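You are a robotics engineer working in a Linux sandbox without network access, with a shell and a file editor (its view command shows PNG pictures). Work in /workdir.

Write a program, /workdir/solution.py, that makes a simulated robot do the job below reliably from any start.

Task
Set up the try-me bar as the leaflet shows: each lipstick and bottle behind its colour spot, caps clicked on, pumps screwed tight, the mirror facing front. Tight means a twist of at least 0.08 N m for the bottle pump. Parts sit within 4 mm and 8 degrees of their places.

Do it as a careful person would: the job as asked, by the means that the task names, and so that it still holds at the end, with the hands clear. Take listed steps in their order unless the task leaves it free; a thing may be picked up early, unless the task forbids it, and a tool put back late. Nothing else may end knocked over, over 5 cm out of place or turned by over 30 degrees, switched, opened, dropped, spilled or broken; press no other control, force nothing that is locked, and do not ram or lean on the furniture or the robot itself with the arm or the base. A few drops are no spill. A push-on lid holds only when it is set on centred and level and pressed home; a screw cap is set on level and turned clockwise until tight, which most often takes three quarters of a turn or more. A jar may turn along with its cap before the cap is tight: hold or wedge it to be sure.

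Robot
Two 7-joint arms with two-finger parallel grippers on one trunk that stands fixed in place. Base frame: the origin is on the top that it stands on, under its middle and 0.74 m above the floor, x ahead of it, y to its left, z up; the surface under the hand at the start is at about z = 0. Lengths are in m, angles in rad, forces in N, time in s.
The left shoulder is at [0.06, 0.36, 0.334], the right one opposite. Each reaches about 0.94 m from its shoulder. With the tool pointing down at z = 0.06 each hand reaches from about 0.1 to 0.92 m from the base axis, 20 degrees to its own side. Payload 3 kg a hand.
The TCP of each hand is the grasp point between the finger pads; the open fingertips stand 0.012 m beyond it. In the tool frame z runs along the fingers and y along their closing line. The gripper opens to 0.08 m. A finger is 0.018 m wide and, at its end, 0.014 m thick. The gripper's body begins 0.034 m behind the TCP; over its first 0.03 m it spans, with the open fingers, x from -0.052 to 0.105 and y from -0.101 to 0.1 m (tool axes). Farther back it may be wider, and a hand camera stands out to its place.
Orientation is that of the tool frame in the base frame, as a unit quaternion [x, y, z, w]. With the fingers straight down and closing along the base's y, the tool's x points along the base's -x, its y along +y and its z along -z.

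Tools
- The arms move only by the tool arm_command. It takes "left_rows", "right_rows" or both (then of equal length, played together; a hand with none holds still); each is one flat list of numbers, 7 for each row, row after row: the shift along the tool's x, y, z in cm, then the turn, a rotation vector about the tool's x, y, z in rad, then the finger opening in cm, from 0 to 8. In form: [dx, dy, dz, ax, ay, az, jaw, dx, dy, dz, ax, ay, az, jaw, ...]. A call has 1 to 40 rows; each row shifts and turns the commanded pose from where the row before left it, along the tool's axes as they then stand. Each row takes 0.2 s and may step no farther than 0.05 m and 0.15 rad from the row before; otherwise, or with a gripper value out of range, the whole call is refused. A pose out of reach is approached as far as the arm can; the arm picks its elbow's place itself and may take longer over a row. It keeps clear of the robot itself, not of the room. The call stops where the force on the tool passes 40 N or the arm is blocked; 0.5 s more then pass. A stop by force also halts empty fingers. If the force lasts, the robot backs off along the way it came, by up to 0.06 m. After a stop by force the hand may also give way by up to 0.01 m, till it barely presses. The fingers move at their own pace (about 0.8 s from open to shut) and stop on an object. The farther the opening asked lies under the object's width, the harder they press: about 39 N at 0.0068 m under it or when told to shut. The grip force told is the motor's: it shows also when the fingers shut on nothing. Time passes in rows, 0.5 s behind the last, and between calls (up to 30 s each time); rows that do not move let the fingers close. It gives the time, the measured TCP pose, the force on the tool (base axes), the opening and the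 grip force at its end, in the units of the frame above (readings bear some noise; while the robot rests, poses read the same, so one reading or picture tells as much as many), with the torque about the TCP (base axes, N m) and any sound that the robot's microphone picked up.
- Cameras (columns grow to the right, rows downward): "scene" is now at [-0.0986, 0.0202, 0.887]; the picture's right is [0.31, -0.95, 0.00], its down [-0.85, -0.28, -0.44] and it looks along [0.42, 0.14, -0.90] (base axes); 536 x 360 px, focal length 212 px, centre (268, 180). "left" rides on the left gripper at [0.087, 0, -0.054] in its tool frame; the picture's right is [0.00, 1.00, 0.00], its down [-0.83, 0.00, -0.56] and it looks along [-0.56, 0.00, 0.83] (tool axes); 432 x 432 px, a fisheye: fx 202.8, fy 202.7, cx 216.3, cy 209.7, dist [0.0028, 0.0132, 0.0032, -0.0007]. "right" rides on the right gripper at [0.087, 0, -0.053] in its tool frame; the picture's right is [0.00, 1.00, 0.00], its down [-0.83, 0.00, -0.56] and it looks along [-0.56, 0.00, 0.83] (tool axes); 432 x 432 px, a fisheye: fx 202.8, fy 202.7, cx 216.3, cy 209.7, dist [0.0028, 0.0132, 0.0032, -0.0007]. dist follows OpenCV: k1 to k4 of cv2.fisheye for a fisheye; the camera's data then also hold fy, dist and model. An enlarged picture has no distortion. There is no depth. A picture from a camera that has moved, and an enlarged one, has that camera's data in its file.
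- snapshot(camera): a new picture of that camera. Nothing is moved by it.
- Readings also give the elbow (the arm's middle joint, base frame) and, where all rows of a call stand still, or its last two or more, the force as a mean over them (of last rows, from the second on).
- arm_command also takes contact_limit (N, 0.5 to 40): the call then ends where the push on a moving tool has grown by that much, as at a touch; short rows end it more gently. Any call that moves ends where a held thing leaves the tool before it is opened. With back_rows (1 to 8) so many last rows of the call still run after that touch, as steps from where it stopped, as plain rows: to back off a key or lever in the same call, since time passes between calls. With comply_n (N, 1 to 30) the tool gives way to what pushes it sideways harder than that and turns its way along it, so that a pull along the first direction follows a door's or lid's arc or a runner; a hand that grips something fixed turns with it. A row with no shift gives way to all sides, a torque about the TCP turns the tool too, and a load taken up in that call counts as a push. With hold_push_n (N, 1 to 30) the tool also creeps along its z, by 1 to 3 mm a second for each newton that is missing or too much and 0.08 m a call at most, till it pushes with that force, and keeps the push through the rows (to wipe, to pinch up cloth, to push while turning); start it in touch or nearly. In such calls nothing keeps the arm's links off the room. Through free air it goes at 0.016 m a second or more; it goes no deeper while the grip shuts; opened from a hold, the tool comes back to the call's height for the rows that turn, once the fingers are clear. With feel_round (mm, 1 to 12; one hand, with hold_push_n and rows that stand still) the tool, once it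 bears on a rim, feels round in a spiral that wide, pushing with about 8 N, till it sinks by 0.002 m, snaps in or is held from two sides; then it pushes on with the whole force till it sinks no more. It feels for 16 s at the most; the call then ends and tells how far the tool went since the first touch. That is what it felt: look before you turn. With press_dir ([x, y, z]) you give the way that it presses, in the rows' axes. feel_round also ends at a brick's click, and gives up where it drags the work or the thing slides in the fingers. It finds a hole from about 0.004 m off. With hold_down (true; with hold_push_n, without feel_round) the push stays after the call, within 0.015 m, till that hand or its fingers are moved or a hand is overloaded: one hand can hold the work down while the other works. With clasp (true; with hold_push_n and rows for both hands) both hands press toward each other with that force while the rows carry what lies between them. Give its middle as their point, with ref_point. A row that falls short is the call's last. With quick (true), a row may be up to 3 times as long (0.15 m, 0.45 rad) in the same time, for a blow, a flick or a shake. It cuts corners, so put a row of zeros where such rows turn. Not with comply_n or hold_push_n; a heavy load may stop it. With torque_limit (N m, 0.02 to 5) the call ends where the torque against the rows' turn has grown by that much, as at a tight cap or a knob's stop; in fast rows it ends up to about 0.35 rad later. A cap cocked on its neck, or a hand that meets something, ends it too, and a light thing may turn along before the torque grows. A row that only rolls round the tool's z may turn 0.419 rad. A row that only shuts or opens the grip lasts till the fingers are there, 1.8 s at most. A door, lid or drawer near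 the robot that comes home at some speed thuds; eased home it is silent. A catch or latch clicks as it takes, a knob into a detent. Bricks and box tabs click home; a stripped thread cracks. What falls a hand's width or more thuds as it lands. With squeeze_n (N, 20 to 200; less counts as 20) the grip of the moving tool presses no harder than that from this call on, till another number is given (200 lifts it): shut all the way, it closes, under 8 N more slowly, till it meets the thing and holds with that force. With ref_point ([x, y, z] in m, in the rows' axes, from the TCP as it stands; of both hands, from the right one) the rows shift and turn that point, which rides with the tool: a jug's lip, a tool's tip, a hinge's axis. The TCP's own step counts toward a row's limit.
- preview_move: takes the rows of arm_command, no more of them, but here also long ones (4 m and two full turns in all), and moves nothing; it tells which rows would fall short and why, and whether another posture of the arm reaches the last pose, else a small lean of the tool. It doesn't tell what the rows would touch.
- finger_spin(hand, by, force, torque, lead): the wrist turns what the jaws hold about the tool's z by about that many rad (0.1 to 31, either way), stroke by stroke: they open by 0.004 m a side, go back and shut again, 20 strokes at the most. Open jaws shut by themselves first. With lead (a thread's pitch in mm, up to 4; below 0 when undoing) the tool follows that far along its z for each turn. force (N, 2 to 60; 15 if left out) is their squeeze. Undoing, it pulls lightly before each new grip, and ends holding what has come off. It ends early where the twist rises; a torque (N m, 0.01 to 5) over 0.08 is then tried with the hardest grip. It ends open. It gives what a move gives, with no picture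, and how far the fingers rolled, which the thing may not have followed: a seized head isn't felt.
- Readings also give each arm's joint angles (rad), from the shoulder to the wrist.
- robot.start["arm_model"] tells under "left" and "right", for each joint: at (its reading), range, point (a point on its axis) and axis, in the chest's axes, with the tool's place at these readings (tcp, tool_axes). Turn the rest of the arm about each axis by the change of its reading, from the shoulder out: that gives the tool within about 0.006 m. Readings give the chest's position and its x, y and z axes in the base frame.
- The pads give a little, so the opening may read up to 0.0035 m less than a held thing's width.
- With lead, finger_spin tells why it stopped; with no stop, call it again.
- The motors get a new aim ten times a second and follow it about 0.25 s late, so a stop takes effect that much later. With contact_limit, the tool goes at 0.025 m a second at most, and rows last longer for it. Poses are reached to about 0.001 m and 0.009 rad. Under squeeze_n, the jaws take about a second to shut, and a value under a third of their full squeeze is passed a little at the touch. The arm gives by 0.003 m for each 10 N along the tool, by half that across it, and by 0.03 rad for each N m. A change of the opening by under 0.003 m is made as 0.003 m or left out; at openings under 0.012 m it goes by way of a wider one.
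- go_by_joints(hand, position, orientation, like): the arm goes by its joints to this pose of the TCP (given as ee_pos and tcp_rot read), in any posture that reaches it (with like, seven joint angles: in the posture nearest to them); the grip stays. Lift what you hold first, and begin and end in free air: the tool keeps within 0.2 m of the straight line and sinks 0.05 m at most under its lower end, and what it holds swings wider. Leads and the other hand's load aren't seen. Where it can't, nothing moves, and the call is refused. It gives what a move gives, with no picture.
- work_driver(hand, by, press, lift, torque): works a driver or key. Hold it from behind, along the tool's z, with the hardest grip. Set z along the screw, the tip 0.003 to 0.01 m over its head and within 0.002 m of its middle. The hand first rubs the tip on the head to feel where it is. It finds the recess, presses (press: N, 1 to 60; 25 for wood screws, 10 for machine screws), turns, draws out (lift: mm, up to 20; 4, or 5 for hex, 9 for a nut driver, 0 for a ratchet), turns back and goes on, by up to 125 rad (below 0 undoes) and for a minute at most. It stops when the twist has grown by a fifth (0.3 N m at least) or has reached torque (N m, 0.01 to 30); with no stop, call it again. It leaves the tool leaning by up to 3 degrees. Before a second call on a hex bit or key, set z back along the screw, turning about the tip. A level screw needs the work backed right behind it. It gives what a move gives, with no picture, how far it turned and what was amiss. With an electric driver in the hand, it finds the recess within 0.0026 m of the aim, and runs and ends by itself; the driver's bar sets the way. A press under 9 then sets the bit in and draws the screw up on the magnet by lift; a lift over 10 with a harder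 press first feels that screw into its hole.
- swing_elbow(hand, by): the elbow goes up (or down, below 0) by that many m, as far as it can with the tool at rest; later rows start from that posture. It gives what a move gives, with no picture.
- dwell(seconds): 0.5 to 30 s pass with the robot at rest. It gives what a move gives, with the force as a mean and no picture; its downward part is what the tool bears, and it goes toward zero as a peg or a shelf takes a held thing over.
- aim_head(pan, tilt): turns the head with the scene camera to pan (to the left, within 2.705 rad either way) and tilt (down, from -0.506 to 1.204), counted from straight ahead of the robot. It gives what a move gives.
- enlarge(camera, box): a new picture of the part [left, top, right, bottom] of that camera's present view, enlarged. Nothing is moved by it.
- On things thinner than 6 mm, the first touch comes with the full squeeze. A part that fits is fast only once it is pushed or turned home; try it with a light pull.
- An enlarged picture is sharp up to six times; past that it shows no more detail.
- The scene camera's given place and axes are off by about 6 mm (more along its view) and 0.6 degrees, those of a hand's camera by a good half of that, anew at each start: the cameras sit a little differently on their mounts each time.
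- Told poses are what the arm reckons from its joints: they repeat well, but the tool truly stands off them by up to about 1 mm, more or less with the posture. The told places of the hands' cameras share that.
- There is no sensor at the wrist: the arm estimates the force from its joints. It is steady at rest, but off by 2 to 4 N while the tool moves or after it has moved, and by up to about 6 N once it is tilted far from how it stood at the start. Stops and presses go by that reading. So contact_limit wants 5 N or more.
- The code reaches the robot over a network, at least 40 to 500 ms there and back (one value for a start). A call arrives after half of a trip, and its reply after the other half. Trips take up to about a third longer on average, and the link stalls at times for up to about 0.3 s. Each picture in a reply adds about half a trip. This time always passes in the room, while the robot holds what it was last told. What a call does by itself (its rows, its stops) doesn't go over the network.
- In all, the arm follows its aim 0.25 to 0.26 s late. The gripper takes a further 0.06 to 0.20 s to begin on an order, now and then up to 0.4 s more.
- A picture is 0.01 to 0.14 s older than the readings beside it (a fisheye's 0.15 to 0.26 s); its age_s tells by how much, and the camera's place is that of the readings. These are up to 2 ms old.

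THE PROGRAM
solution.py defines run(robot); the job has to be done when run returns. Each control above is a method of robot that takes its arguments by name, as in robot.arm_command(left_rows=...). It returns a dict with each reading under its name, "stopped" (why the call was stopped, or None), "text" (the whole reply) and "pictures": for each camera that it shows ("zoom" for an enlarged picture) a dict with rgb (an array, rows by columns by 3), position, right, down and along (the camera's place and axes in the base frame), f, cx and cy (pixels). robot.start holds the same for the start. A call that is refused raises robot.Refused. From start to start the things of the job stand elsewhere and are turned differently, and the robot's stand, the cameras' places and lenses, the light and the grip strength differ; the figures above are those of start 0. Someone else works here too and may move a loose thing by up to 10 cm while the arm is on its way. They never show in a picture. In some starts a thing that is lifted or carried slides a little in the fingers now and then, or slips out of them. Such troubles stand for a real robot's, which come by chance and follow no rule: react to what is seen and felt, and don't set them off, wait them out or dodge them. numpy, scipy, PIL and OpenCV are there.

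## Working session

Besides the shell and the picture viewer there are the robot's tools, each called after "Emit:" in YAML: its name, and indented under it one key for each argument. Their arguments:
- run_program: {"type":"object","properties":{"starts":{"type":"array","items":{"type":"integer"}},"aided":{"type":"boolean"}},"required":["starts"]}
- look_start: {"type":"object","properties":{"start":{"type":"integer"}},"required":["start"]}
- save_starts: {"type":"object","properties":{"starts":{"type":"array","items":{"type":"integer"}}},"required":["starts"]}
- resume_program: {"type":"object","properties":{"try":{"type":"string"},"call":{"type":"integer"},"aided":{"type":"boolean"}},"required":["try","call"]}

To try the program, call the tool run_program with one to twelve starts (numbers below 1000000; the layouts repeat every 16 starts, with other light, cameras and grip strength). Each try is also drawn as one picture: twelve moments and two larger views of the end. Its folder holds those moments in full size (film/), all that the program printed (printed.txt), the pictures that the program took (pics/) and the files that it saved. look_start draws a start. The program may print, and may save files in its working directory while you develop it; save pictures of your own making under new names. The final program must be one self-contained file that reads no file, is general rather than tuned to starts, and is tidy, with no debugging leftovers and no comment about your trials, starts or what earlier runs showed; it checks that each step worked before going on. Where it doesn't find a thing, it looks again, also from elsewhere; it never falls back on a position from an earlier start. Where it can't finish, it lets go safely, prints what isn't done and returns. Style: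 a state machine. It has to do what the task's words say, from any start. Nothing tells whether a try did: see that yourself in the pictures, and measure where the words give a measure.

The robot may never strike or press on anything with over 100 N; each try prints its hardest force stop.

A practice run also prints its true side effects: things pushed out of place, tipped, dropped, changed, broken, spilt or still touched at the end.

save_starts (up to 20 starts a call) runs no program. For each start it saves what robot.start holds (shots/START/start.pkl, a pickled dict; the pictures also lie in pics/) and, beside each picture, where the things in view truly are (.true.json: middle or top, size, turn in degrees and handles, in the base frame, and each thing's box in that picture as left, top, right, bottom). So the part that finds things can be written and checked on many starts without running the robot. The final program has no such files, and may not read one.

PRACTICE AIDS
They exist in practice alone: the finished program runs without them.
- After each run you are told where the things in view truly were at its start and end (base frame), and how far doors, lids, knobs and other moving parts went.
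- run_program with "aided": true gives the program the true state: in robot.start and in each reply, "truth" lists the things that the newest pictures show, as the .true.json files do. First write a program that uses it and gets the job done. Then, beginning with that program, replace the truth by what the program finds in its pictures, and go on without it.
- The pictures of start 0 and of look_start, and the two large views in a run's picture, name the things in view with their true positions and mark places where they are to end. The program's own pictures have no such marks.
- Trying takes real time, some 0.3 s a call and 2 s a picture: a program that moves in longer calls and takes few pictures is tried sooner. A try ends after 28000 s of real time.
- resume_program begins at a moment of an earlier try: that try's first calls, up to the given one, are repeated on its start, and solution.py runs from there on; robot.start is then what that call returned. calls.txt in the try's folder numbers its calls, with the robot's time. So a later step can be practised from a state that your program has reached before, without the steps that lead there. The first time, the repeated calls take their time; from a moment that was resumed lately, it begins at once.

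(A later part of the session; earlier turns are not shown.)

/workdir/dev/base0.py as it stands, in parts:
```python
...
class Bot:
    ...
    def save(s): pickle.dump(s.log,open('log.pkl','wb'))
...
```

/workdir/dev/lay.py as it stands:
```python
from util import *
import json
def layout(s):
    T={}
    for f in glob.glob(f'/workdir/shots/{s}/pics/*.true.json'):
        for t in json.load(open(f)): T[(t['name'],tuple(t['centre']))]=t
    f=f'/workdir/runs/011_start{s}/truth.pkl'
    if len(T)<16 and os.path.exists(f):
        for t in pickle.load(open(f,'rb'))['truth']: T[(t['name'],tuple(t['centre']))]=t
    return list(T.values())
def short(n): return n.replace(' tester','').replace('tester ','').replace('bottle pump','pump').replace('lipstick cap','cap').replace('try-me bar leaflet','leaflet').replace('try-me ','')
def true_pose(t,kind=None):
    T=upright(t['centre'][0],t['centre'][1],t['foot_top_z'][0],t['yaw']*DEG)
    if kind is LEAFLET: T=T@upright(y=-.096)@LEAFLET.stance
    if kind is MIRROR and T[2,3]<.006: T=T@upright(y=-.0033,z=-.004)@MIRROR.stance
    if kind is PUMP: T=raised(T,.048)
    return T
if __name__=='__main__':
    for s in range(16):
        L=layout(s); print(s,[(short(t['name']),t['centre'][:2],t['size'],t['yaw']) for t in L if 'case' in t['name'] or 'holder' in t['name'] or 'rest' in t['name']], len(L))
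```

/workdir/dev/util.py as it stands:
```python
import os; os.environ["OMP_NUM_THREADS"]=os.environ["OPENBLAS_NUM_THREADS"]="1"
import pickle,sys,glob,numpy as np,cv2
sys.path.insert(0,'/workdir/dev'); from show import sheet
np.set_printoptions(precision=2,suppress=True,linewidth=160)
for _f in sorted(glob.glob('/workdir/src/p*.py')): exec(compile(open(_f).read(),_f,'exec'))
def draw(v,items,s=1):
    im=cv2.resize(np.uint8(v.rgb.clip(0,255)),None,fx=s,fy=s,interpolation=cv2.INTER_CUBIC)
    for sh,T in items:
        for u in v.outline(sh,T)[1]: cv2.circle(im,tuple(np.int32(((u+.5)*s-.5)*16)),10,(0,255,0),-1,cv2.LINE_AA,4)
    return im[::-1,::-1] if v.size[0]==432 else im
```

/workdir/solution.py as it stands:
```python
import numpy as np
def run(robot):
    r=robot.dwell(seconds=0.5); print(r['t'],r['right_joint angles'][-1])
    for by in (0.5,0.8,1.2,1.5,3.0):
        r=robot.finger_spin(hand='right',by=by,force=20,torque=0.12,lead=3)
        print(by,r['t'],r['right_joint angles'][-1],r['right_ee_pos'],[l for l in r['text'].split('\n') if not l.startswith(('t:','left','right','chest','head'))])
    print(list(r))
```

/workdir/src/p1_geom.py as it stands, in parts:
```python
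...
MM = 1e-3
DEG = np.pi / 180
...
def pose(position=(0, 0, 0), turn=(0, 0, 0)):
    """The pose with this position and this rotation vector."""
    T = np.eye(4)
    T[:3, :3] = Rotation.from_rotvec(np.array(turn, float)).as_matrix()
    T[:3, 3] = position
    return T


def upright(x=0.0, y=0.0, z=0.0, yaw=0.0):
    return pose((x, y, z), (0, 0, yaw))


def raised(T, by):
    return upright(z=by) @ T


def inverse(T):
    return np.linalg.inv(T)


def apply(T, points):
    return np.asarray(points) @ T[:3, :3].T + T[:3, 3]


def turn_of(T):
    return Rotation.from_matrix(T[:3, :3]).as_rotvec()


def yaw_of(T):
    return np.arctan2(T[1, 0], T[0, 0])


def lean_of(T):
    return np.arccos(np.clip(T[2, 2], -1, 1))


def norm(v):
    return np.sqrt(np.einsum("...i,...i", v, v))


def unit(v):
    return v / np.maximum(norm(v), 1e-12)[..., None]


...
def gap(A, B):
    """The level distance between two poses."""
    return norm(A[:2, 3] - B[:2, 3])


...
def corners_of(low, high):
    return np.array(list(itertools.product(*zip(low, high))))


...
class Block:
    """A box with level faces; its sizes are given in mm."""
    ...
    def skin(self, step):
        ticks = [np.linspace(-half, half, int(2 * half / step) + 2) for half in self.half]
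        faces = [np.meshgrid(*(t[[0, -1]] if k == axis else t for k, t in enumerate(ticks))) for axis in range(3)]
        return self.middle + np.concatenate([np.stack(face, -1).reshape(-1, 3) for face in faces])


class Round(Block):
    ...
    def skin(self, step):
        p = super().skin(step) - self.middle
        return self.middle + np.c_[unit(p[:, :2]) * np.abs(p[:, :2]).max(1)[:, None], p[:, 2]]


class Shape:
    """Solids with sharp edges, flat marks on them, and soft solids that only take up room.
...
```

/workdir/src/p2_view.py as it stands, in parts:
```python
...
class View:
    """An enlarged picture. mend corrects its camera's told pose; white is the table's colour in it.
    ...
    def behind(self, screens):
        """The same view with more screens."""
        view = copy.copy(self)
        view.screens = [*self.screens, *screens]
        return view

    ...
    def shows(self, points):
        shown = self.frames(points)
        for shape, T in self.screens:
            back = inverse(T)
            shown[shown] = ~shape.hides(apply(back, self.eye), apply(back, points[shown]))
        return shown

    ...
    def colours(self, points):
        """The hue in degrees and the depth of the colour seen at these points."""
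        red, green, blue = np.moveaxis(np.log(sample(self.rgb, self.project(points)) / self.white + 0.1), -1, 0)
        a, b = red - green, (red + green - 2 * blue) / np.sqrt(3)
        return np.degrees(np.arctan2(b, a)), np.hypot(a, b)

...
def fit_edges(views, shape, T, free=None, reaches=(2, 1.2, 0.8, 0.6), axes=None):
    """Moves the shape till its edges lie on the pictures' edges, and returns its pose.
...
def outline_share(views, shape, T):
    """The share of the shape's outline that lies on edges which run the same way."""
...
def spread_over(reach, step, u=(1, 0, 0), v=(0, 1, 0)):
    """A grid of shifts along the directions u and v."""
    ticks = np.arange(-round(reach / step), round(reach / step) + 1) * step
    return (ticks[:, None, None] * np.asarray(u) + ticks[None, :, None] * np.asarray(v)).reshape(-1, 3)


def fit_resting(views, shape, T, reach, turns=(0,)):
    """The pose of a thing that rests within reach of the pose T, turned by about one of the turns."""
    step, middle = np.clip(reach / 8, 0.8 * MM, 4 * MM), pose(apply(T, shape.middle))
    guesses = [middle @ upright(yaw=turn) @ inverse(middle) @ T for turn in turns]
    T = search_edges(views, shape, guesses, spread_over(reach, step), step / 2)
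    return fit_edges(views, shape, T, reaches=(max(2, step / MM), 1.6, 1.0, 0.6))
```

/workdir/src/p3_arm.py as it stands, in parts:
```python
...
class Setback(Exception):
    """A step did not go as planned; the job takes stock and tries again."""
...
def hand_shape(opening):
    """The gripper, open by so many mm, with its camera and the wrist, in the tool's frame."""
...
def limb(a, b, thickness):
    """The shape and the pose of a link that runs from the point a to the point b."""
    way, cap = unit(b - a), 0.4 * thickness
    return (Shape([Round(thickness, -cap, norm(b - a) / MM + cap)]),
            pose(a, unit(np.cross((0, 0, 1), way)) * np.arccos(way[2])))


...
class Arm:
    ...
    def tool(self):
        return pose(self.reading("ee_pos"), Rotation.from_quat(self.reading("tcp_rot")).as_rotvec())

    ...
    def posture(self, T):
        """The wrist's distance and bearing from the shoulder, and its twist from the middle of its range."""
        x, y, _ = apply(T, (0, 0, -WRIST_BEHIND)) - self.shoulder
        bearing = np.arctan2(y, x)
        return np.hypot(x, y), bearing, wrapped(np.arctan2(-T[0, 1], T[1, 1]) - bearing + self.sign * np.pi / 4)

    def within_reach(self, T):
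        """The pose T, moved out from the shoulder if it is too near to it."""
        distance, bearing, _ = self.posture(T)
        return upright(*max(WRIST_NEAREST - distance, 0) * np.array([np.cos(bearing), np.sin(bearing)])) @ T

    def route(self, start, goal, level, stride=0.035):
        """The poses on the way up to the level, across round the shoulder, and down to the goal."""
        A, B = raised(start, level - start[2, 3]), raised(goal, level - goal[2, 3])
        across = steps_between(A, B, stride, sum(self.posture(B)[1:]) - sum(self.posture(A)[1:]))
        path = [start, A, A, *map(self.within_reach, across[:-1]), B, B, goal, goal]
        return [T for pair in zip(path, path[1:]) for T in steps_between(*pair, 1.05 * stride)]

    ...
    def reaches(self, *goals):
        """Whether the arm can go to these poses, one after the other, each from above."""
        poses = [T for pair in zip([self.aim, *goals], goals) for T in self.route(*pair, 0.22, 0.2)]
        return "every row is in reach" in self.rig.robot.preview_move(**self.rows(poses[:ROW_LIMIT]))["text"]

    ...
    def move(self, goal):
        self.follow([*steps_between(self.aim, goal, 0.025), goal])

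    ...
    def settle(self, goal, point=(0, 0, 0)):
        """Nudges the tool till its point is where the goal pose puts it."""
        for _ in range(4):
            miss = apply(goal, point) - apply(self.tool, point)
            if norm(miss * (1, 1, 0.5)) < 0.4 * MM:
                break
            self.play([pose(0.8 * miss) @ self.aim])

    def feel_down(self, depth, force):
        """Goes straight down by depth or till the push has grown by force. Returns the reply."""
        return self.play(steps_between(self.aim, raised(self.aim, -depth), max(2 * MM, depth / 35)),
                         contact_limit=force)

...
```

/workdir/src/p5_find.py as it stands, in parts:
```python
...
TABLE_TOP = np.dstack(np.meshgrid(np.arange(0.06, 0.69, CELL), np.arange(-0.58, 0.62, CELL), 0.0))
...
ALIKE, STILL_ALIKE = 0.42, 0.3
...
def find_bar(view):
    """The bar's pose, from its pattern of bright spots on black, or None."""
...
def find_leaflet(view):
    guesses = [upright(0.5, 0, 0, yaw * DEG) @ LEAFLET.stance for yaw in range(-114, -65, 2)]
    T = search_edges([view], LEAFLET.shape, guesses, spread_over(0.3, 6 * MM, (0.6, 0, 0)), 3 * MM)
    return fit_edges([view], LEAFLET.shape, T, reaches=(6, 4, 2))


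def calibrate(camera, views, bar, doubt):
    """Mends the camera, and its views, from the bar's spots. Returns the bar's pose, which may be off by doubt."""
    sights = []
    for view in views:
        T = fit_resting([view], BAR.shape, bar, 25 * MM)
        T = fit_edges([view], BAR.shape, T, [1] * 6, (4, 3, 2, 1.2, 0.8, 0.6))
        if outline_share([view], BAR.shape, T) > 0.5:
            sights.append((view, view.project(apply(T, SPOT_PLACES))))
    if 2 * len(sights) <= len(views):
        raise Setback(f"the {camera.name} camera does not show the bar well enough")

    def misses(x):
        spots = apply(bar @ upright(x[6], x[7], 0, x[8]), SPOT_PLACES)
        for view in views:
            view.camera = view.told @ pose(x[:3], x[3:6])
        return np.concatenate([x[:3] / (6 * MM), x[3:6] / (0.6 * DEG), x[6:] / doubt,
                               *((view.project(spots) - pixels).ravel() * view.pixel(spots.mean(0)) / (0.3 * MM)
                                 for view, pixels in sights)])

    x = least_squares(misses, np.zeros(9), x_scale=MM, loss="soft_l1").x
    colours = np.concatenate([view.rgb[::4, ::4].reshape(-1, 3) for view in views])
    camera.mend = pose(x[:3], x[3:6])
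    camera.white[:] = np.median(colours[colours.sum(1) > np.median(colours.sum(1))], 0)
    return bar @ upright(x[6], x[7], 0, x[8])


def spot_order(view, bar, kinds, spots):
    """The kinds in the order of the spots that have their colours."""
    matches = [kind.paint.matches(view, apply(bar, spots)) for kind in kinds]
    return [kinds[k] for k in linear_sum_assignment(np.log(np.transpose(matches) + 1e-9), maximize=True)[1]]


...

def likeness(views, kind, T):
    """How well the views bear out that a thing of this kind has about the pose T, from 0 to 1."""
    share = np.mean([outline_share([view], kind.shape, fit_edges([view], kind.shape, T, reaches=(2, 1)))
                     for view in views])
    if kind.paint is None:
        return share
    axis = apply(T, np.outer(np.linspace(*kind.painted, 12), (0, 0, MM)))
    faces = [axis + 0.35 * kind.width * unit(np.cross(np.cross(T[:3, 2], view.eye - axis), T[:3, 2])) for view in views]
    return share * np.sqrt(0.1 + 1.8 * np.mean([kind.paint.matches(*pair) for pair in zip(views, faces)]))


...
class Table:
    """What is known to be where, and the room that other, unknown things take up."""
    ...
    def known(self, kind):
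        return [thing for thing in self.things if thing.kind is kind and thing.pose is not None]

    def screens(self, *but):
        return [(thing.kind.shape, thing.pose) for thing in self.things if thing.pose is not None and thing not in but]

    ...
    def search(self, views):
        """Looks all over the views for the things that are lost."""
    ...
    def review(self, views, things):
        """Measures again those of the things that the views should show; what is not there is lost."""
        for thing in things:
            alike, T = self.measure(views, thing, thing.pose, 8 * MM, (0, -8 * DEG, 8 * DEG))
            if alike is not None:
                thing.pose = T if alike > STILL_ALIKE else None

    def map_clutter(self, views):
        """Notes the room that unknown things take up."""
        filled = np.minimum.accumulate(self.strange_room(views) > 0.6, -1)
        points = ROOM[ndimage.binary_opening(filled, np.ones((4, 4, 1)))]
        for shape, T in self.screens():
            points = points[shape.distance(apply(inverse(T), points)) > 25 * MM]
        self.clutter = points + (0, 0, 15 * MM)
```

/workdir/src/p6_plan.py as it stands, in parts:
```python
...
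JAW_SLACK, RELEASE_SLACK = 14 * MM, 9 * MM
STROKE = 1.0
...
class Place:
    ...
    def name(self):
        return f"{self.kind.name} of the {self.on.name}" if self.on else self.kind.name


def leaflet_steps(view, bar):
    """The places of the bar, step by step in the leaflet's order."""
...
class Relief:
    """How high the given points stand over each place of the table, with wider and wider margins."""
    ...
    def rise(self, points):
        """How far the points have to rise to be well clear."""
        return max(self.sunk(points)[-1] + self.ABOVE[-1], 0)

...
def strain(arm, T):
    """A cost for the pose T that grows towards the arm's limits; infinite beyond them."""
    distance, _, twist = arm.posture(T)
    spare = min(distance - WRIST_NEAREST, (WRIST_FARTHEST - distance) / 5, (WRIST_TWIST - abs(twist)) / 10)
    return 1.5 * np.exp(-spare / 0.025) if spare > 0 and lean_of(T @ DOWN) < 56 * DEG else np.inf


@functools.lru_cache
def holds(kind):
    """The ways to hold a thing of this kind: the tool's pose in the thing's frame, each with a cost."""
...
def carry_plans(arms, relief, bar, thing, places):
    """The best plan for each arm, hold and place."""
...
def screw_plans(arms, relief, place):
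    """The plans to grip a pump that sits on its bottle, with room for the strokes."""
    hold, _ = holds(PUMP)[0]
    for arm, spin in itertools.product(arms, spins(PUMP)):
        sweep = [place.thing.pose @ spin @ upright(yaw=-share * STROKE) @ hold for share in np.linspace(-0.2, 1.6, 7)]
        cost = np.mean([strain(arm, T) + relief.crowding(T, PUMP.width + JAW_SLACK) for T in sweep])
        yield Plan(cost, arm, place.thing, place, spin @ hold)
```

```bash
cd /workdir && sed -i "s/for t in json.load(open(f)):/for t in json.load(open(f))['things']:/" dev/lay.py && python3 dev/lay.py && cat > dev/plan1.py <<'E'
from lay import *
import time
def job(s):
    L=layout(s); tb=Table()
    for th in tb.things:
        for t in L:
            if short(t['name'])==th.kind.name: th.pose=true_pose(t,th.kind); L.remove(t); break
    p=tb.known(PUMP); H=[t for t in tb.things if t.kind is HOLDER][0]
    if len(p)==2: H.pose=upright(*(p[0].pose+p[1].pose)[:2,3]/2,0,np.arctan2(*(p[0].pose-p[1].pose)[1::-1,3]))
    m=tb.known(MIRROR)
    if m: [t for t in tb.things if t.kind is REST][0].pose=upright(*m[0].pose[:2,3],0,yaw_of(m[0].pose))
    arms=[]
    for g in (1,-1):
        a=Arm.__new__(Arm); a.sign=g; a.side='LR'[g<0]; a.shoulder=np.array([.06,.36*g,.334]); a.column=limb(a.shoulder*(1,1,0),a.shoulder,190); arms.append(a)
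    globals()['spot_order']=lambda v,b,k,s:k
    leaflet_steps.__globals__['spot_order']=lambda v,b,k,s:k
    steps=leaflet_steps(None,tb.bar.pose); o=f'{s} far {apply(tb.leaflet.pose,LEAFLET.shape.corners)[:,0].max():.3f}'; t0=time.time()
    wall=(Shape([Block(20,1400,0,500,x=10)]),upright(.685))
    for step in steps:
        for _ in step:
            plans=[]
            for th in tb.things:
                pl=[p for p in step if p.kind is th.kind and not p.thing]
                if pl and th.pose is not None and not any(p.thing is th for p in step):
                    rel=Relief(np.concatenate([apply(T,sh.skin(max(3*MM,sh.step/2) if sh.high[2]<.3 else .006)) for sh,T in tb.screens(th)+[STAND,wall]+[a.column for a in arms]]))
                    plans+=carry_plans(arms,rel,tb.bar.pose,th,pl)
            if not plans: o+=f' NONE {step[0].kind.name}'; continue
            b=min(plans,key=lambda p:p.cost); b.place.thing=b.thing; b.thing.pose=tb.bar.pose@b.place.seat@b.spin
            tilt=lean_of(b.hold@DOWN)/DEG
            o+=f' {b.thing.kind.name[:3]}{b.arm.side}{b.cost:.0f}'+(f't{tilt:.0f}' if tilt>1 else '')+(f'h{b.hold[2,3]/MM:.0f}' if abs(b.hold[2,3]/MM-b.thing.kind.grips[0])>1 else '')
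            if b.thing.kind is PUMP:
                rel=Relief(np.concatenate([apply(T,sh.skin(max(3*MM,sh.step/2))) for sh,T in tb.screens(b.thing)]))
                o+=f'(s{min(p.cost for p in screw_plans(arms,rel,b.place)):.0f})'
    return o+f' {time.time()-t0:.0f}s'
if __name__=='__main__':
  print({k.name:[(round(h[2,3]/MM),round(lean_of(h@DOWN)/DEG)) for h,c in holds(k)] for k in (BOTTLES[0],LIPSTICKS[0],PUMP,POT,MIRROR,CAP)})
  from multiprocessing import Pool
  cv2.setNumThreads(1)
  with Pool(2) as p: print('\n'.join(p.map(job,eval(sys.argv[1]))))
E
cd dev && python3 plan1.py "range(16)"
```

```text
0 [('mirror rest', [0.413, 0.469], [0.096, 0.05, 0.022], -95.0), ('broad security case', [0.445, -0.39], [0.069, 0.043, 0.076], -86.0), ('slim security case', [0.445, -0.495], [0.057, 0.043, 0.092], -98.0), ('tall security case', [0.335, -0.41], [0.045, 0.043, 0.108], -84.0), ('squat security case', [0.335, -0.5], [0.081, 0.043, 0.06], -95.0), ('pump holder', [0.205, -0.181], [0.11, 0.05, 0.056], -52.0)] 22
1 [] 16
2 [('mirror rest', [0.443, 0.421], [0.096, 0.05, 0.022], -121.0)] 16
3 [('mirror rest', [0.389, 0.463], [0.096, 0.05, 0.022], -94.0)] 16
4 [('mirror rest', [0.427, 0.273], [0.096, 0.05, 0.022], -81.0), ('broad security case', [0.395, -0.44], [0.069, 0.043, 0.076], -86.0)] 16
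5 [('mirror rest', [0.464, 0.357], [0.096, 0.05, 0.022], -76.0)] 16
6 [] 16
7 [] 16
8 [('broad security case', [0.445, -0.39], [0.069, 0.043, 0.076], -86.0), ('mirror rest', [0.304, 0.443], [0.096, 0.05, 0.022], -68.0), ('slim security case', [0.445, -0.495], [0.057, 0.043, 0.092], -98.0), ('pump holder', [0.297, -0.228], [0.11, 0.05, 0.056], -64.0)] 16
9 [('broad security case', [0.395, -0.44], [0.069, 0.043, 0.076], -86.0), ('mirror rest', [0.371, 0.389], [0.096, 0.05, 0.022], -82.0), ('pump holder', [0.282, -0.297], [0.11, 0.05, 0.056], -93.0), ('slim security case', [0.395, -0.545], [0.057, 0.043, 0.092], -98.0), ('tall security case', [0.285, -0.46], [0.045, 0.043, 0.108], -84.0)] 21
10 [] 16
11 [('broad security case', [0.395, -0.44], [0.069, 0.043, 0.076], -86.0), ('slim security case', [0.395, -0.545], [0.057, 0.043, 0.092], -98.0), ('tall security case', [0.285, -0.46], [0.045, 0.043, 0.108], -84.0)] 16
12 [('mirror rest', [0.474, 0.428], [0.096, 0.05, 0.022], -93.0), ('broad security case', [0.445, -0.39], [0.069, 0.043, 0.076], -86.0)] 14
13 [('mirror rest', [0.282, 0.477], [0.096, 0.05, 0.022], -80.0)] 16
14 [('broad security case', [0.445, -0.39], [0.069, 0.043, 0.076], -86.0), ('pump holder', [0.313, -0.208], [0.11, 0.05, 0.056], -108.0)] 16
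15 [('pump holder', [0.292, -0.226], [0.11, 0.05, 0.056], -95.0), ('broad security case', [0.395, -0.44], [0.069, 0.043, 0.076], -86.0), ('tall security case', [0.285, -0.46], [0.045, 0.043, 0.108], -84.0), ('slim security case', [0.395, -0.545], [0.057, 0.043, 0.092], -98.0)] 16
{'buff bottle': [(55, 0), (55, 12), (55, 24), (55, 36), (64, 0), (64, 12), (64, 24), (64, 36)], 'ruby lipstick': [(41, 0), (41, 12), (41, 24), (41, 36)], 'pump': [(14, 0), (14, 12), (14, 24), (14, 36)], 'swab pot': [(51, 0), (51, 12), (51, 24), (51, 36), (58, 0), (58, 12), (58, 24), (58, 36)], 'mirror': [(110, 0), (110, 0), (110, 12), (110, 12), (110, 24), (110, 24), (110, 36), (110, 36), (116, 0), (116, 0), (116, 12), (116, 12), (116, 24), (116, 24), (116, 36), (116, 36)], 'cap': [(32, 0), (32, 12), (32, 24), (32, 36), (40, 0), (40, 12), (40, 24), (40, 36)]}multiprocessing.pool.RemoteTraceback: 
"""
Traceback (most recent call last):
  File "/workdir/dev/plan1.py", line 17, in job
    steps=leaflet_steps(None,tb.bar.pose); o=f'{s} far {apply(tb.leaflet.pose,LEAFLET.shape.corners)[:,0].max():.3f}'; t0=time.time()
                                                        ~~~~~^^^^^^^^^^^^^^^^^^^^^^^^^^^^^^^^^^^^^^^
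  File "/workdir/src/p1_geom.py", line 44, in apply
    return np.asarray(points) @ T[:3, :3].T + T[:3, 3]
                                ~^^^^^^^^
TypeError: 'NoneType' object is not subscriptable
"""

The above exception was the direct cause of the following exception:

Traceback (most recent call last):
  File "/workdir/dev/plan1.py", line 39, in <module>
    with Pool(2) as p: print('\n'.join(p.map(job,eval(sys.argv[1]))))
                                       ~~~~~^^^^^^^^^^^^^^^^^^^^^^^
TypeError: 'NoneType' object is not subscriptable
```

```bash
cd /workdir && python3 - <<'E'
def sub(path, old, new, count=1):
    s=open(path).read(); assert old in s,(path,old); open(path,'w').write(s.replace(old,new,count))
sub('src/p5_find.py','def spot_order(view,','def spot_order(views,')
sub('src/p5_find.py','''    matches = [kind.paint.matches(view, apply(bar, spots)) for kind in kinds]
''','''    spots = apply(bar, spots)
    matches = [sum(kind.paint.matches(view, spots) * view.shows(spots) for view in views) for kind in kinds]
''')
s=open('src/p6_plan.py').read().replace('(view, bar','(views, bar'); open('src/p6_plan.py','w').write(s)
sub('src/p1_geom.py','''    @functools.lru_cache
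    def skin''','''    def around(self, T, margin):
        """The corners of a box that holds the shape in the pose T, with a margin."""
        return apply(T, corners_of(self.low - margin, self.high + margin))

    @functools.lru_cache
    def skin''')
E
cat > src/p7_job.py <<'E'


# ---------------------------------------------------------------- the job

BEYOND_TABLE = Shape([Block(20, 1500, 500, 500, x=10)], step=8 * MM), upright(TABLE_TOP[-1, -1, 0])
CALIBRATION_POSES = ((0.04, 0.08, 0.27, 30), (0.02, -0.06, 0.21, 0), (0, 0.07, 0.2, -90),
                     (0.02, -0.1, 0.29, -90), (-0.02, 0, 0.23, -150))
VANTAGES = (((0.21, 0.08), (0.3, 0.08, -80)), ((0.52, 0.17), (0.42, 0.14, 0)), ((0.38, 0.42), (0.42, 0.3, 70)),
            ((0.38, 0.42), (0.55, 0.29, 105)), ((0.36, 0.22), (0.42, 0.34, -100)), ((0.38, 0.42), (0.48, 0.6, -91)))
OVER_GRIP = 45 * MM
SETBACKS_PER_PLACE, SETBACKS_IN_ALL = 6, 30

State = enum.Enum("State", "CALIBRATE SURVEY CHOOSE APPROACH REACH GRIP CARRY SEAT CLICK SCREW RELEASE INSPECT "
                           "RECOVER FINISH END")


def patch(x, y, half):
    return corners_of((x - half, y - half, 0), (x + half, y + half, 0.06))


class Job:
    """The state machine: each state is the method of its name, which returns the next state."""

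    def __init__(self, robot):
        self.rig, self.table = Rig(robot), Table()
        self.steps, self.plan = [], None
        self.in_hand = None
        self.surveys = self.setbacks = 0

    def run(self):
        state = State.CALIBRATE
        while state is not State.END:
            try:
                state = getattr(self, state.name.lower())()
            except (Setback, self.rig.robot.Refused) as setback:
                print(f"{state.name.lower()}: {setback}")
                self.setbacks += 1
                if self.plan:
                    self.plan.place.setbacks += 1
                state = State.END if state is State.FINISH else State.RECOVER
        undone = [place.name for place in self.places if not place.done] if self.steps else ["everything"]
        print("Not done: " + ", ".join(undone) if undone else "The try-me bar is set up.")

    # ---- states

    def calibrate(self):
        """Finds the bar, mends the three cameras on its spots and reads the spots' colours."""
        self.park(*self.rig.arms)
        self.table.leaflet.pose = find_leaflet(self.rig.look(corners_of((0.42, -0.3, 0), (0.75, 0.4, 0.27))))
        bar = self.table.bar.pose = self.seek_bar()
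        views = []
        for arm in self.rig.arms:
            poses = [upright(bar[0, 3] + x, bar[1, 3] + y * arm.sign, z, yaw * DEG * arm.sign)
                     for x, y, z, yaw in CALIBRATION_POSES]
            views += [self.look_from(arm, T, BAR.shape.around(bar, 15 * MM)) for T in poses]
            bar = calibrate(arm.camera, views[-len(poses):], bar, 0.05)
        self.park(*self.rig.arms)
        views.append(self.rig.look(BAR.shape.around(bar, 20 * MM)))
        self.table.bar.pose = calibrate(self.rig.camera, views[-1:], bar, 1e-5)
        self.steps = leaflet_steps(views, bar)
        return State.SURVEY

    def survey(self):
        """Looks over the whole table, each time from other sides, for what is lost."""
        views = list(self.hand_views())
        self.park(*self.rig.arms)
        self.table.leaflet.pose = find_leaflet(self.rig.look(corners_of((0.42, -0.3, 0), (0.75, 0.4, 0.27))))
        views.append(self.rig.look(*(corners_of((x, y, 0), (x + 0.22, y + 0.4, 0.04))
                                     for x in (0.09, 0.29, 0.49) for y in (-0.53, -0.15, 0.23))))
        self.table.review(views, self.loose_things())
        self.table.search(views)
        if not len(self.table.clutter):
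            self.table.map_clutter(views)
        return State.CHOOSE

    def choose(self):
        """Plans the easiest move of the first step that is still open."""
        for step in self.steps:
            places = [place for place in step if not place.done and place.setbacks < SETBACKS_PER_PLACE
                      and (place.on is None or place.on.done)]
            if places:
                self.plan = self.first_in_reach(self.plans(places))
                if self.plan:
                    return State.APPROACH
                for place in places:
                    place.setbacks += 2
                raise Setback(f"the {places[0].kind.name} is not in sight, or not in reach")
        return State.FINISH

    def approach(self):
        """Goes over the thing and makes sure that it and its neighbours are still there."""
        arm, thing = self.plan.arm, self.plan.thing
        arm.jaw = thing.kind.width + JAW_SLACK
        self.travel(arm, raised(thing.pose @ self.plan.hold, 0.11))
        near = [other for other in self.loose_things() if gap(other.pose, thing.pose) < 0.2]
        self.table.review([arm.look(patch(*thing.pose[:2, 3], 0.13))], near)
        for other in near:
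            if other.pose is None:
                raise Setback(f"the {other.kind.name} is no longer where it was")
        return State.REACH

    def reach(self):
        """Centres the open fingers over the thing and lowers them round it."""
        arm, thing, hold = self.plan.arm, self.plan.thing, self.plan.hold
        for _ in range(3):
            before = thing.pose
            arm.move(raised(before @ hold, OVER_GRIP))
            self.look_closely(arm, thing)
            if gap(before, thing.pose) < 2 * MM and norm(turn_of(inverse(before) @ thing.pose)) < 4 * DEG:
                break
        goal = thing.pose @ hold
        arm.move(raised(goal, OVER_GRIP))
        if arm.feel_down(OVER_GRIP, 8)["stopped"]:
            raise Setback(f"the hand met something beside the {thing.kind.name}")
        arm.settle(goal)
        return State.SCREW if self.plan.spin is None else State.GRIP

    def grip(self):
        arm, thing = self.plan.arm, self.plan.thing
        arm.grip(0)
        if not self.holding():
            raise Setback(f"the fingers did not close on the {thing.kind.name}")
        self.look_closely(arm, thing)
        self.in_hand = inverse(self.plan.hold)
        self.in_hand[:3, 3] = (inverse(arm.tool) @ thing.pose)[:3, 3]
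        thing.pose = None
        return State.CARRY

    def carry(self):
        """Brings the thing over its place."""
        plan = self.plan
        over = raised(self.table.bar.pose @ plan.place.seat @ plan.spin, plan.place.entry + 20 * MM)
        self.travel(plan.arm, over @ inverse(self.in_hand))
        return State.SEAT

    def seat(self):
        """Lines the thing up with its place by sight and lowers it till it rests at the right depth."""
        arm, place = self.plan.arm, self.plan.place
        for nudge in (0, 1.5 * MM, -1.5 * MM):
            for _ in range(2):
                self.measure_load()
                goal = self.measure_bar() @ place.seat @ self.plan.spin @ inverse(self.in_hand)
                goal = pose(nudge * unit(goal[:3, 0] * (1, 1, 0))) @ goal
                arm.move(raised(goal, place.entry + 5 * MM))
            arm.settle(raised(goal, place.entry + 5 * MM), self.in_hand[:3, 3])
            for force in (6, 9):
                arm.feel_down(arm.tool[2, 3] - goal[2, 3] + 5 * MM, force)
                short = arm.tool[2, 3] - goal[2, 3] - place.loose
                if short < 2 * MM:
                    return State.CLICK if place.kind is CAP else State.RELEASE
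            arm.move(raised(goal, place.entry + 5 * MM))
        raise Setback(f"the {place.kind.name} does not go down into its place")

    def click(self):
        """Presses the cap home."""
        for force in (14, 20):
            self.plan.arm.feel_down(12 * MM, force)
        self.plan.place.done = True
        return State.RELEASE

    def screw(self):
        """Turns the pump, stroke by stroke, till it is tight."""
        arm, start = self.plan.arm, self.plan.arm.aim
        for _ in range(24):
            reply = self.rig.act("finger_spin", hand=arm.side, by=STROKE, force=20, torque=0.13, lead=3)
            arm.aim = arm.tool
            if reply["stopped"]:
                break
            arm.move(raised(start, arm.tool[2, 3] - start[2, 3]))
        if "torque asked for" not in (reply["stopped"] or ""):
            raise Setback("the pump did not get tight")
        self.plan.place.done = True
        return State.RELEASE

    def release(self):
        arm, thing, place = self.plan.arm, self.plan.thing, self.plan.place
        arm.grip(thing.kind.width + RELEASE_SLACK)
        self.in_hand, place.thing = None, thing
        place.done |= not place.loose
        thing.pose = raised(self.table.bar.pose @ place.seat, 0 if place.done else place.loose)
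        arm.move(raised(arm.aim, 60 * MM))
        return State.INSPECT

    def inspect(self):
        """Makes sure that the thing stands in its place."""
        arm, thing = self.plan.arm, self.plan.thing
        expected = thing.pose
        self.look_closely(arm, thing)
        if gap(expected, thing.pose) > 4 * MM:
            raise Setback(f"the {thing.kind.name} is off its place")
        return State.CHOOSE

    def recover(self):
        if self.setbacks > 3 or self.in_hand is not None:
            return State.END
        self.plan = None
        return State.SURVEY if self.steps else State.CALIBRATE

    def finish(self):
        self.park(*self.rig.arms)
        return State.END

    # ---- what is known

    @property
    def places(self):
        return [place for step in self.steps for place in step]

    def loose_things(self):
        placed = [place.thing for place in self.places]
        return [thing for thing in self.table.things[2:] if thing.pose is not None and thing not in placed]

    def holding(self):
        return self.plan.arm.jaw == 0 and abs(self.plan.arm.opening - self.plan.thing.kind.width) < 3.5 * MM

    def relief(self, *but, fixtures=True):
        shapes = self.table.screens(*but)
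        if fixtures:
            shapes += [STAND, BEYOND_TABLE, *(arm.column for arm in self.rig.arms)]
        return Relief(np.concatenate([self.table.clutter, *(apply(T, shape.skin(3 * MM)) for shape, T in shapes)]))

    def plans(self, places):
        for place in places:
            if place.thing and place.kind is PUMP:
                return screw_plans(self.rig.arms, self.relief(place.thing), place)
        return [plan for thing in self.loose_things() if any(place.kind is thing.kind for place in places)
                for plan in carry_plans(self.rig.arms, self.relief(thing), self.table.bar.pose, thing,
                                        [place for place in places if place.kind is thing.kind])]

    def first_in_reach(self, plans):
        for plan in sorted((plan for plan in plans if plan.cost < np.inf), key=lambda plan: plan.cost):
            poses = [plan.thing.pose] + ([] if plan.spin is None else [self.table.bar.pose @ plan.place.seat @ plan.spin])
            self.park(*(arm for arm in self.rig.arms if arm is not plan.arm))
            if plan.arm.reaches(*(T @ plan.hold for T in poses)):
                return plan
        return None

    # ---- moving

    def park(self, *arms):
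        for arm in arms:
            if gap(arm.aim, arm.parked) > 20 * MM:
                arm.travel(arm.parked, arm.parked[2, 3])

    def travel(self, arm, goal):
        """Takes the hand and its load over everything on the way to the goal; the other arm makes way."""
        self.park(*(other for other in self.rig.arms if other is not arm))
        relief, skin = self.relief(fixtures=False), hand_shape(round(WIDE_OPEN / MM)).skin(8 * MM)
        level = max(arm.aim[2, 3], goal[2, 3])
        if self.in_hand is not None:
            skin = np.concatenate([skin, apply(self.in_hand, self.plan.thing.kind.shape.skin(8 * MM))])
        arm.travel(goal, level + max(relief.rise(apply(T, skin)) for T in arm.route(arm.aim, goal, level)
                                     if T[2, 3] > level - MM))

    # ---- looking

    def look_from(self, arm, T, points):
        """A view of the points from a hand that points down from about the upright pose T."""
        self.travel(arm, arm.within_reach(upright(np.clip(T[0, 3], 0.22, 0.55), *T[1:3, 3], yaw_of(T)) @ DOWN))
        return arm.look(points)

    def hand_views(self):
        """Views of all the table from the hands, from other sides each time."""
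        swing = upright(yaw=0.6 * np.sin(2 * self.surveys))
        self.surveys += 1
        for arm, ((u, v), (x, y, yaw)) in itertools.product(self.rig.arms, VANTAGES):
            T = upright(u, v * arm.sign) @ swing @ upright(x - u, (y - v) * arm.sign, 0.31, yaw * DEG * arm.sign)
            if strain(arm, upright(MM) @ arm.within_reach(T @ DOWN)) < np.inf:
                yield self.look_from(arm, T, patch(u, v * arm.sign, 0.15))

    def seek_bar(self):
        for view in itertools.chain([self.rig.look(corners_of((0.15, -0.3, 0), (0.6, 0.35, 0)))], self.hand_views()):
            bar = find_bar(view)
            if bar is not None:
                return bar
        raise Setback("the bar is not in sight")

    def look_closely(self, arm, thing):
        view = arm.look(thing.kind.shape.around(thing.pose, 12 * MM)).behind(self.table.screens(thing))
        T = fit_resting([view], thing.kind.shape, thing.pose, 6 * MM, (0, -6 * DEG, 6 * DEG))
        thing.pose = T if likeness([view], thing.kind, T) > STILL_ALIKE else None
        if thing.pose is None:
            raise Setback(f"the {thing.kind.name} is not where it should be")

    def measure_load(self):
        arm, shape = self.plan.arm, self.plan.thing.kind.shape
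        if not self.holding():
            raise Setback(f"the {self.plan.thing.kind.name} has left the fingers")
        T = arm.tool @ self.in_hand
        view = arm.look(shape.around(T, 12 * MM))
        T = fit_edges([view], shape, T, (1, 1, 0, 0, 0, 0), axes=view.camera)
        if outline_share([view], shape, T) < 0.4:
            raise Setback("slid")
        self.in_hand = inverse(arm.tool) @ T

    def measure_bar(self):
        """The bar's pose as the working hand's camera sees it, in the frame that this arm reckons in."""
        arm, bar = self.plan.arm, self.table.bar
        middle = apply(bar.pose, (self.plan.place.seat[0, 3], -20 * MM, BAR_TOP * MM))
        view = arm.look(middle + spread_over(0.08, 0.08))
        view = view.behind([*self.table.screens(bar), (self.plan.thing.kind.shape, arm.tool @ self.in_hand)])
        T = fit_edges([view], BAR.shape, fit_resting([view], BAR.shape, bar.pose, 5 * MM), (1, 1, 1, 0, 0, 1))
        if outline_share([view], BAR.shape, T) < 0.4:
            raise Setback("the bar is not where it was")
        return T


def run(robot):
    Job(robot).run()
E
cat > dev/dbg.py <<'E'

# ---- development logging
import pickle as _pk, time as _time, traceback as _tb, sys as _sys
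LOG=[]; JOB=[None]; DET=[]; TRUTH=globals().get('TRUTH',('measure_load',))
def det(*a): DET.append(' '.join(str(x) for x in a))
_print=print
def print(*a): det('PRINT',*a); _print(*a)
def _six(T): return f"{np.round(T[:3,3]/MM,1)}{np.round(turn_of(T)/DEG,1)}"
_act=Rig.act
def _extra(r): return [l for l in r['text'].split('\n') if not l.startswith(('t:','left','right','chest','head','stopped','truth'))]
def _act2(self,control,**a):
    r=_act(self,control,**a); self._n=getattr(self,'_n',0)+1
    h=a.get('hand') or ('left' if 'left_rows' in a else 'right')
    o={k[:7]:(round(v,2) if isinstance(v,float) else v) for k,v in a.items() if 'rows' not in k and k!='hand'}
    if o or r['stopped'] or _extra(r):
        det(f"    t={r['t']} {h[0]} {o} p={np.round(np.array(r[h+'_ee_pos'])*1000,1)} F={r[h+'_force']} o={r[h+'_opening']*1000:.1f}/{r[h+'_gripper_force']}",'TOUCH' if 'as much as' in (r['stopped'] or '') else r['stopped'] or '',_extra(r) or '')
    return r
Rig.act=_act2
_vi=View.__init__
def _vi2(self,p,m,w): _vi(self,p,m,w); self._pic=p
View.__init__=_vi2
def _wrap_look(cls):
    f=cls.look
    def look(self,*a):
        v=f(self,*a); rig=getattr(self,'rig',self); job=JOB[0]
        names=[fr.name for fr in _tb.extract_stack() if hasattr(Job,fr.name) and fr.name!='run']
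        e=dict(tag='/'.join(names),hand=self.camera.name,pic=dict(v._pic,rgb=cv2.imencode('.png',np.uint8(np.round(v._pic['rgb'])))[1]),mend=self.camera.mend,white=self.camera.white,t=rig.readings['t'],
               readings={k:x for k,x in rig.readings.items() if k.startswith(('left','right'))},things=[t.pose for t in job.table.things],
               in_hand=None if job.in_hand is None else job.in_hand.copy())
        if cls is Arm: e.update(tool=self.tool,opening=self.opening)
        if job.plan: e.update(thing=job.table.things.index(job.plan.thing),kind=job.plan.thing.kind.name,hold=job.plan.hold,seat=job.plan.place.seat)
        if 'truth' in rig.robot.start and names[-1] in TRUTH:
            e['truth']=rig.robot.snapshot(camera=self.camera.name)['truth']
            k=job.plan.thing.kind.name.split()[-1]
            ts=[t for t in e['truth'] if t['name'].endswith(k)]
            if ts:
                t=e['true']=min(ts,key=lambda t:norm(np.array(t['centre'])-self.tool[:3,3]))
                nom=self.tool@inverse(job.plan.hold)
                det('      true-nominal',np.round((np.array(t['centre'])-apply(nom,job.plan.thing.kind.shape.middle))@self.tool[:3,:3]/MM,1),'tilt',t['tilt'],'nominal tilt',round(lean_of(nom)/DEG,1))
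        v._id=len(LOG); LOG.append(e); return v
    cls.look=look
_wrap_look(Arm); _wrap_look(Rig)
LAST={}
def _keep(name):
    f=globals()[name]
    def g(*a,**k): LAST[name]=r=f(*a,**k); return r
    globals()[name]=g
_keep('likeness'); _keep('outline_share')
def _after(cls,name,say,before=lambda *a:None):
    f=getattr(cls,name)
    def g(self,*a,**k):
        b=before(self,*a); r=None
        try: r=f(self,*a,**k); return r
        finally:
            try:
                s=say(self,r,b,*a)
                if s: det(s)
            except Exception as x: det('dbg',name,repr(x))
    setattr(cls,name,g)
def _plan(j,r,b):
    p=j.plan
    if p and r is not State.FINISH: return f"== t={j.rig.readings['t']} {p.thing.kind.name}->{p.place.name} {p.arm.side} cost {p.cost:.1f} h{p.hold[2,3]/MM:.0f} tilt{lean_of(p.hold@DOWN)/DEG:.0f} at {np.round(p.thing.pose[:2,3]/MM)} cpu {_time.process_time()-b:.1f}"
_after(Job,'choose',_plan,lambda j:_time.process_time())
_after(Job,'survey',lambda j,r,b:f"survey t={j.rig.readings['t']} clutter {len(j.table.clutter)} "+' '.join(t.kind.name[:3]+(str(np.int32(t.pose[:2,3]/MM)) if t.pose is not None else ' LOST') for t in j.table.things))
_after(Job,'look_closely',lambda j,r,b,arm,t,*a:f"  close#{len(LOG)-1} {LOG[-1]['tag'].split('/')[0]} like {LAST['likeness']:.2f} "+(_six(inverse(arm.tool)@t.pose@inverse(b)@arm.tool) if t.pose is not None else 'LOST'),lambda j,arm,t,*a:t.pose)
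_after(Job,'measure_load',lambda j,r,b,*a:f"  load#{len(LOG)-1} share {LAST['outline_share']:.2f} "+_six(j.in_hand@j.plan.hold))
_after(Job,'measure_bar',lambda j,r,b,*a:f"  bar#{len(LOG)-1} share {LAST['outline_share']:.2f} "+(_six(inverse(b@j.plan.place.seat)@r@j.plan.place.seat) if r is not None else ''),lambda j,*a:j.table.bar.pose)
_after(Table,'measure',lambda t,r,b,views,th,T,*a:f"    review#{views[0]._id} {th.kind.name} {r[0]:.2f} {gap(T,r[1])/MM:.1f}" if th.pose is not None and r[0] is not None and (r[0]<.5 or gap(T,r[1])>.004) else None)
_after(Arm,'reaches',lambda a,r,b,*g:None if r else f"  UNREACHABLE {a.side} {[np.round(a.posture(T),2) for T in g]}")
def run(robot):
    np.set_printoptions(precision=2,suppress=True,linewidth=200)
    try:
        JOB[0]=Job(robot); JOB[0].run()
    except Exception: print(_tb.format_exc()[-1200:])
    finally:
        _pk.dump(LOG,open('log.pkl','wb')); open('detail.txt','w').write('\n'.join(DET)+'\n'); np.save('clutter.npy',JOB[0].table.clutter)
E
cat > dev/build.sh <<'E'
#!/bin/sh
cd /workdir && cat src/p*.py "$@" dev/dbg.py > solution.py && python3 -c "import solution"; rm -rf __pycache__
E
chmod +x dev/build.sh; dev/build.sh; df -h /workdir | tail -1; du -sh runs
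```

```text
/dev/vda        252G  2.0G   80G   3% /
608M	runs
```

Emit:
run_program:
  starts: [6]
  aided: true

```text
start 6: the program ran to its end; ended at 742 s after 338 calls; force stops 0; side effects: tb mirror is still touched; picture: runs/014_start6/film.png
truly, at the start (base frame, m): try-me bar middle [0.382, 0.073, 0.016], turned -78.0 degrees; ruby tester lipstick middle [0.482, 0.341, 0.035], turned -90.0 degrees; coral tester lipstick middle [0.302, 0.306, 0.035], turned -103.0 degrees; petal tester lipstick middle [0.355, 0.327, 0.035], turned -107.0 degrees; plum tester lipstick middle [0.229, 0.253, 0.035], turned -43.0 degrees; buff tester bottle middle [0.438, -0.183, 0.037], turned -11.0 degrees; pecan tester bottle middle [0.437, -0.122, 0.037], turned -82.0 degrees; tester mirror middle [0.393, 0.485, 0.067], turned -57.0 degrees; swab pot middle [0.556, -0.183, 0.039], turned 88.0 degrees; lipstick cap middle [0.193, 0.102, 0.021], turned 28.0 degrees; lipstick cap middle [0.216, 0.177, 0.021], turned 35.0 degrees; lipstick cap middle [0.238, 0.028, 0.021], turned 73.0 degrees; lipstick cap middle [0.146, 0.08, 0.021], turned -89.0 degrees; bottle pump middle [0.357, -0.185, 0.052], turned -96.0 degrees; bottle pump middle [0.35, -0.248, 0.052], turned -96.0 degrees; try-me bar leaflet middle [0.642, 0.122, 0.133], turned -90.0 degrees
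truly, at the end (base frame, m): try-me bar middle [0.382, 0.073, 0.016], turned -78.0 degrees; ruby tester lipstick middle [0.482, 0.341, 0.035], turned -90.0 degrees; coral tester lipstick middle [0.302, 0.306, 0.035], turned -103.0 degrees; petal tester lipstick middle [0.355, 0.327, 0.035], turned -107.0 degrees; plum tester lipstick middle [0.229, 0.253, 0.035], turned -43.0 degrees; buff tester bottle middle [0.398, 0.191, 0.047], turned -76.0 degrees; pecan tester bottle middle [0.411, 0.127, 0.047], turned 14.0 degrees; tester mirror middle [0.401, 0.468, 0.194], turned -67.0 degrees; swab pot middle [0.444, -0.028, 0.051], turned 78.0 degrees; lipstick cap middle [0.193, 0.102, 0.021], turned 28.0 degrees; lipstick cap middle [0.216, 0.177, 0.021], turned 35.0 degrees; lipstick cap middle [0.238, 0.028, 0.021], turned 73.0 degrees; bottle pump middle [0.398, 0.191, 0.068], turned 46.0 degrees; bottle pump middle [0.411, 0.127, 0.068], turned -24.0 degrees; mirror rest middle [0.401, 0.491, 0.011], turned -58.0 degrees; shipping label middle [0.22, 0.74, 0.075], turned -90.0 degrees
approach: the coral lipstick is no longer where it was
carry: the left arm did not get there (out of reach)
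Not done: mirror, ruby lipstick, coral lipstick, petal lipstick, plum lipstick, cap of the ruby lipstick, cap of the coral lipstick, cap of the petal lipstick, cap of the plum lipstick
```

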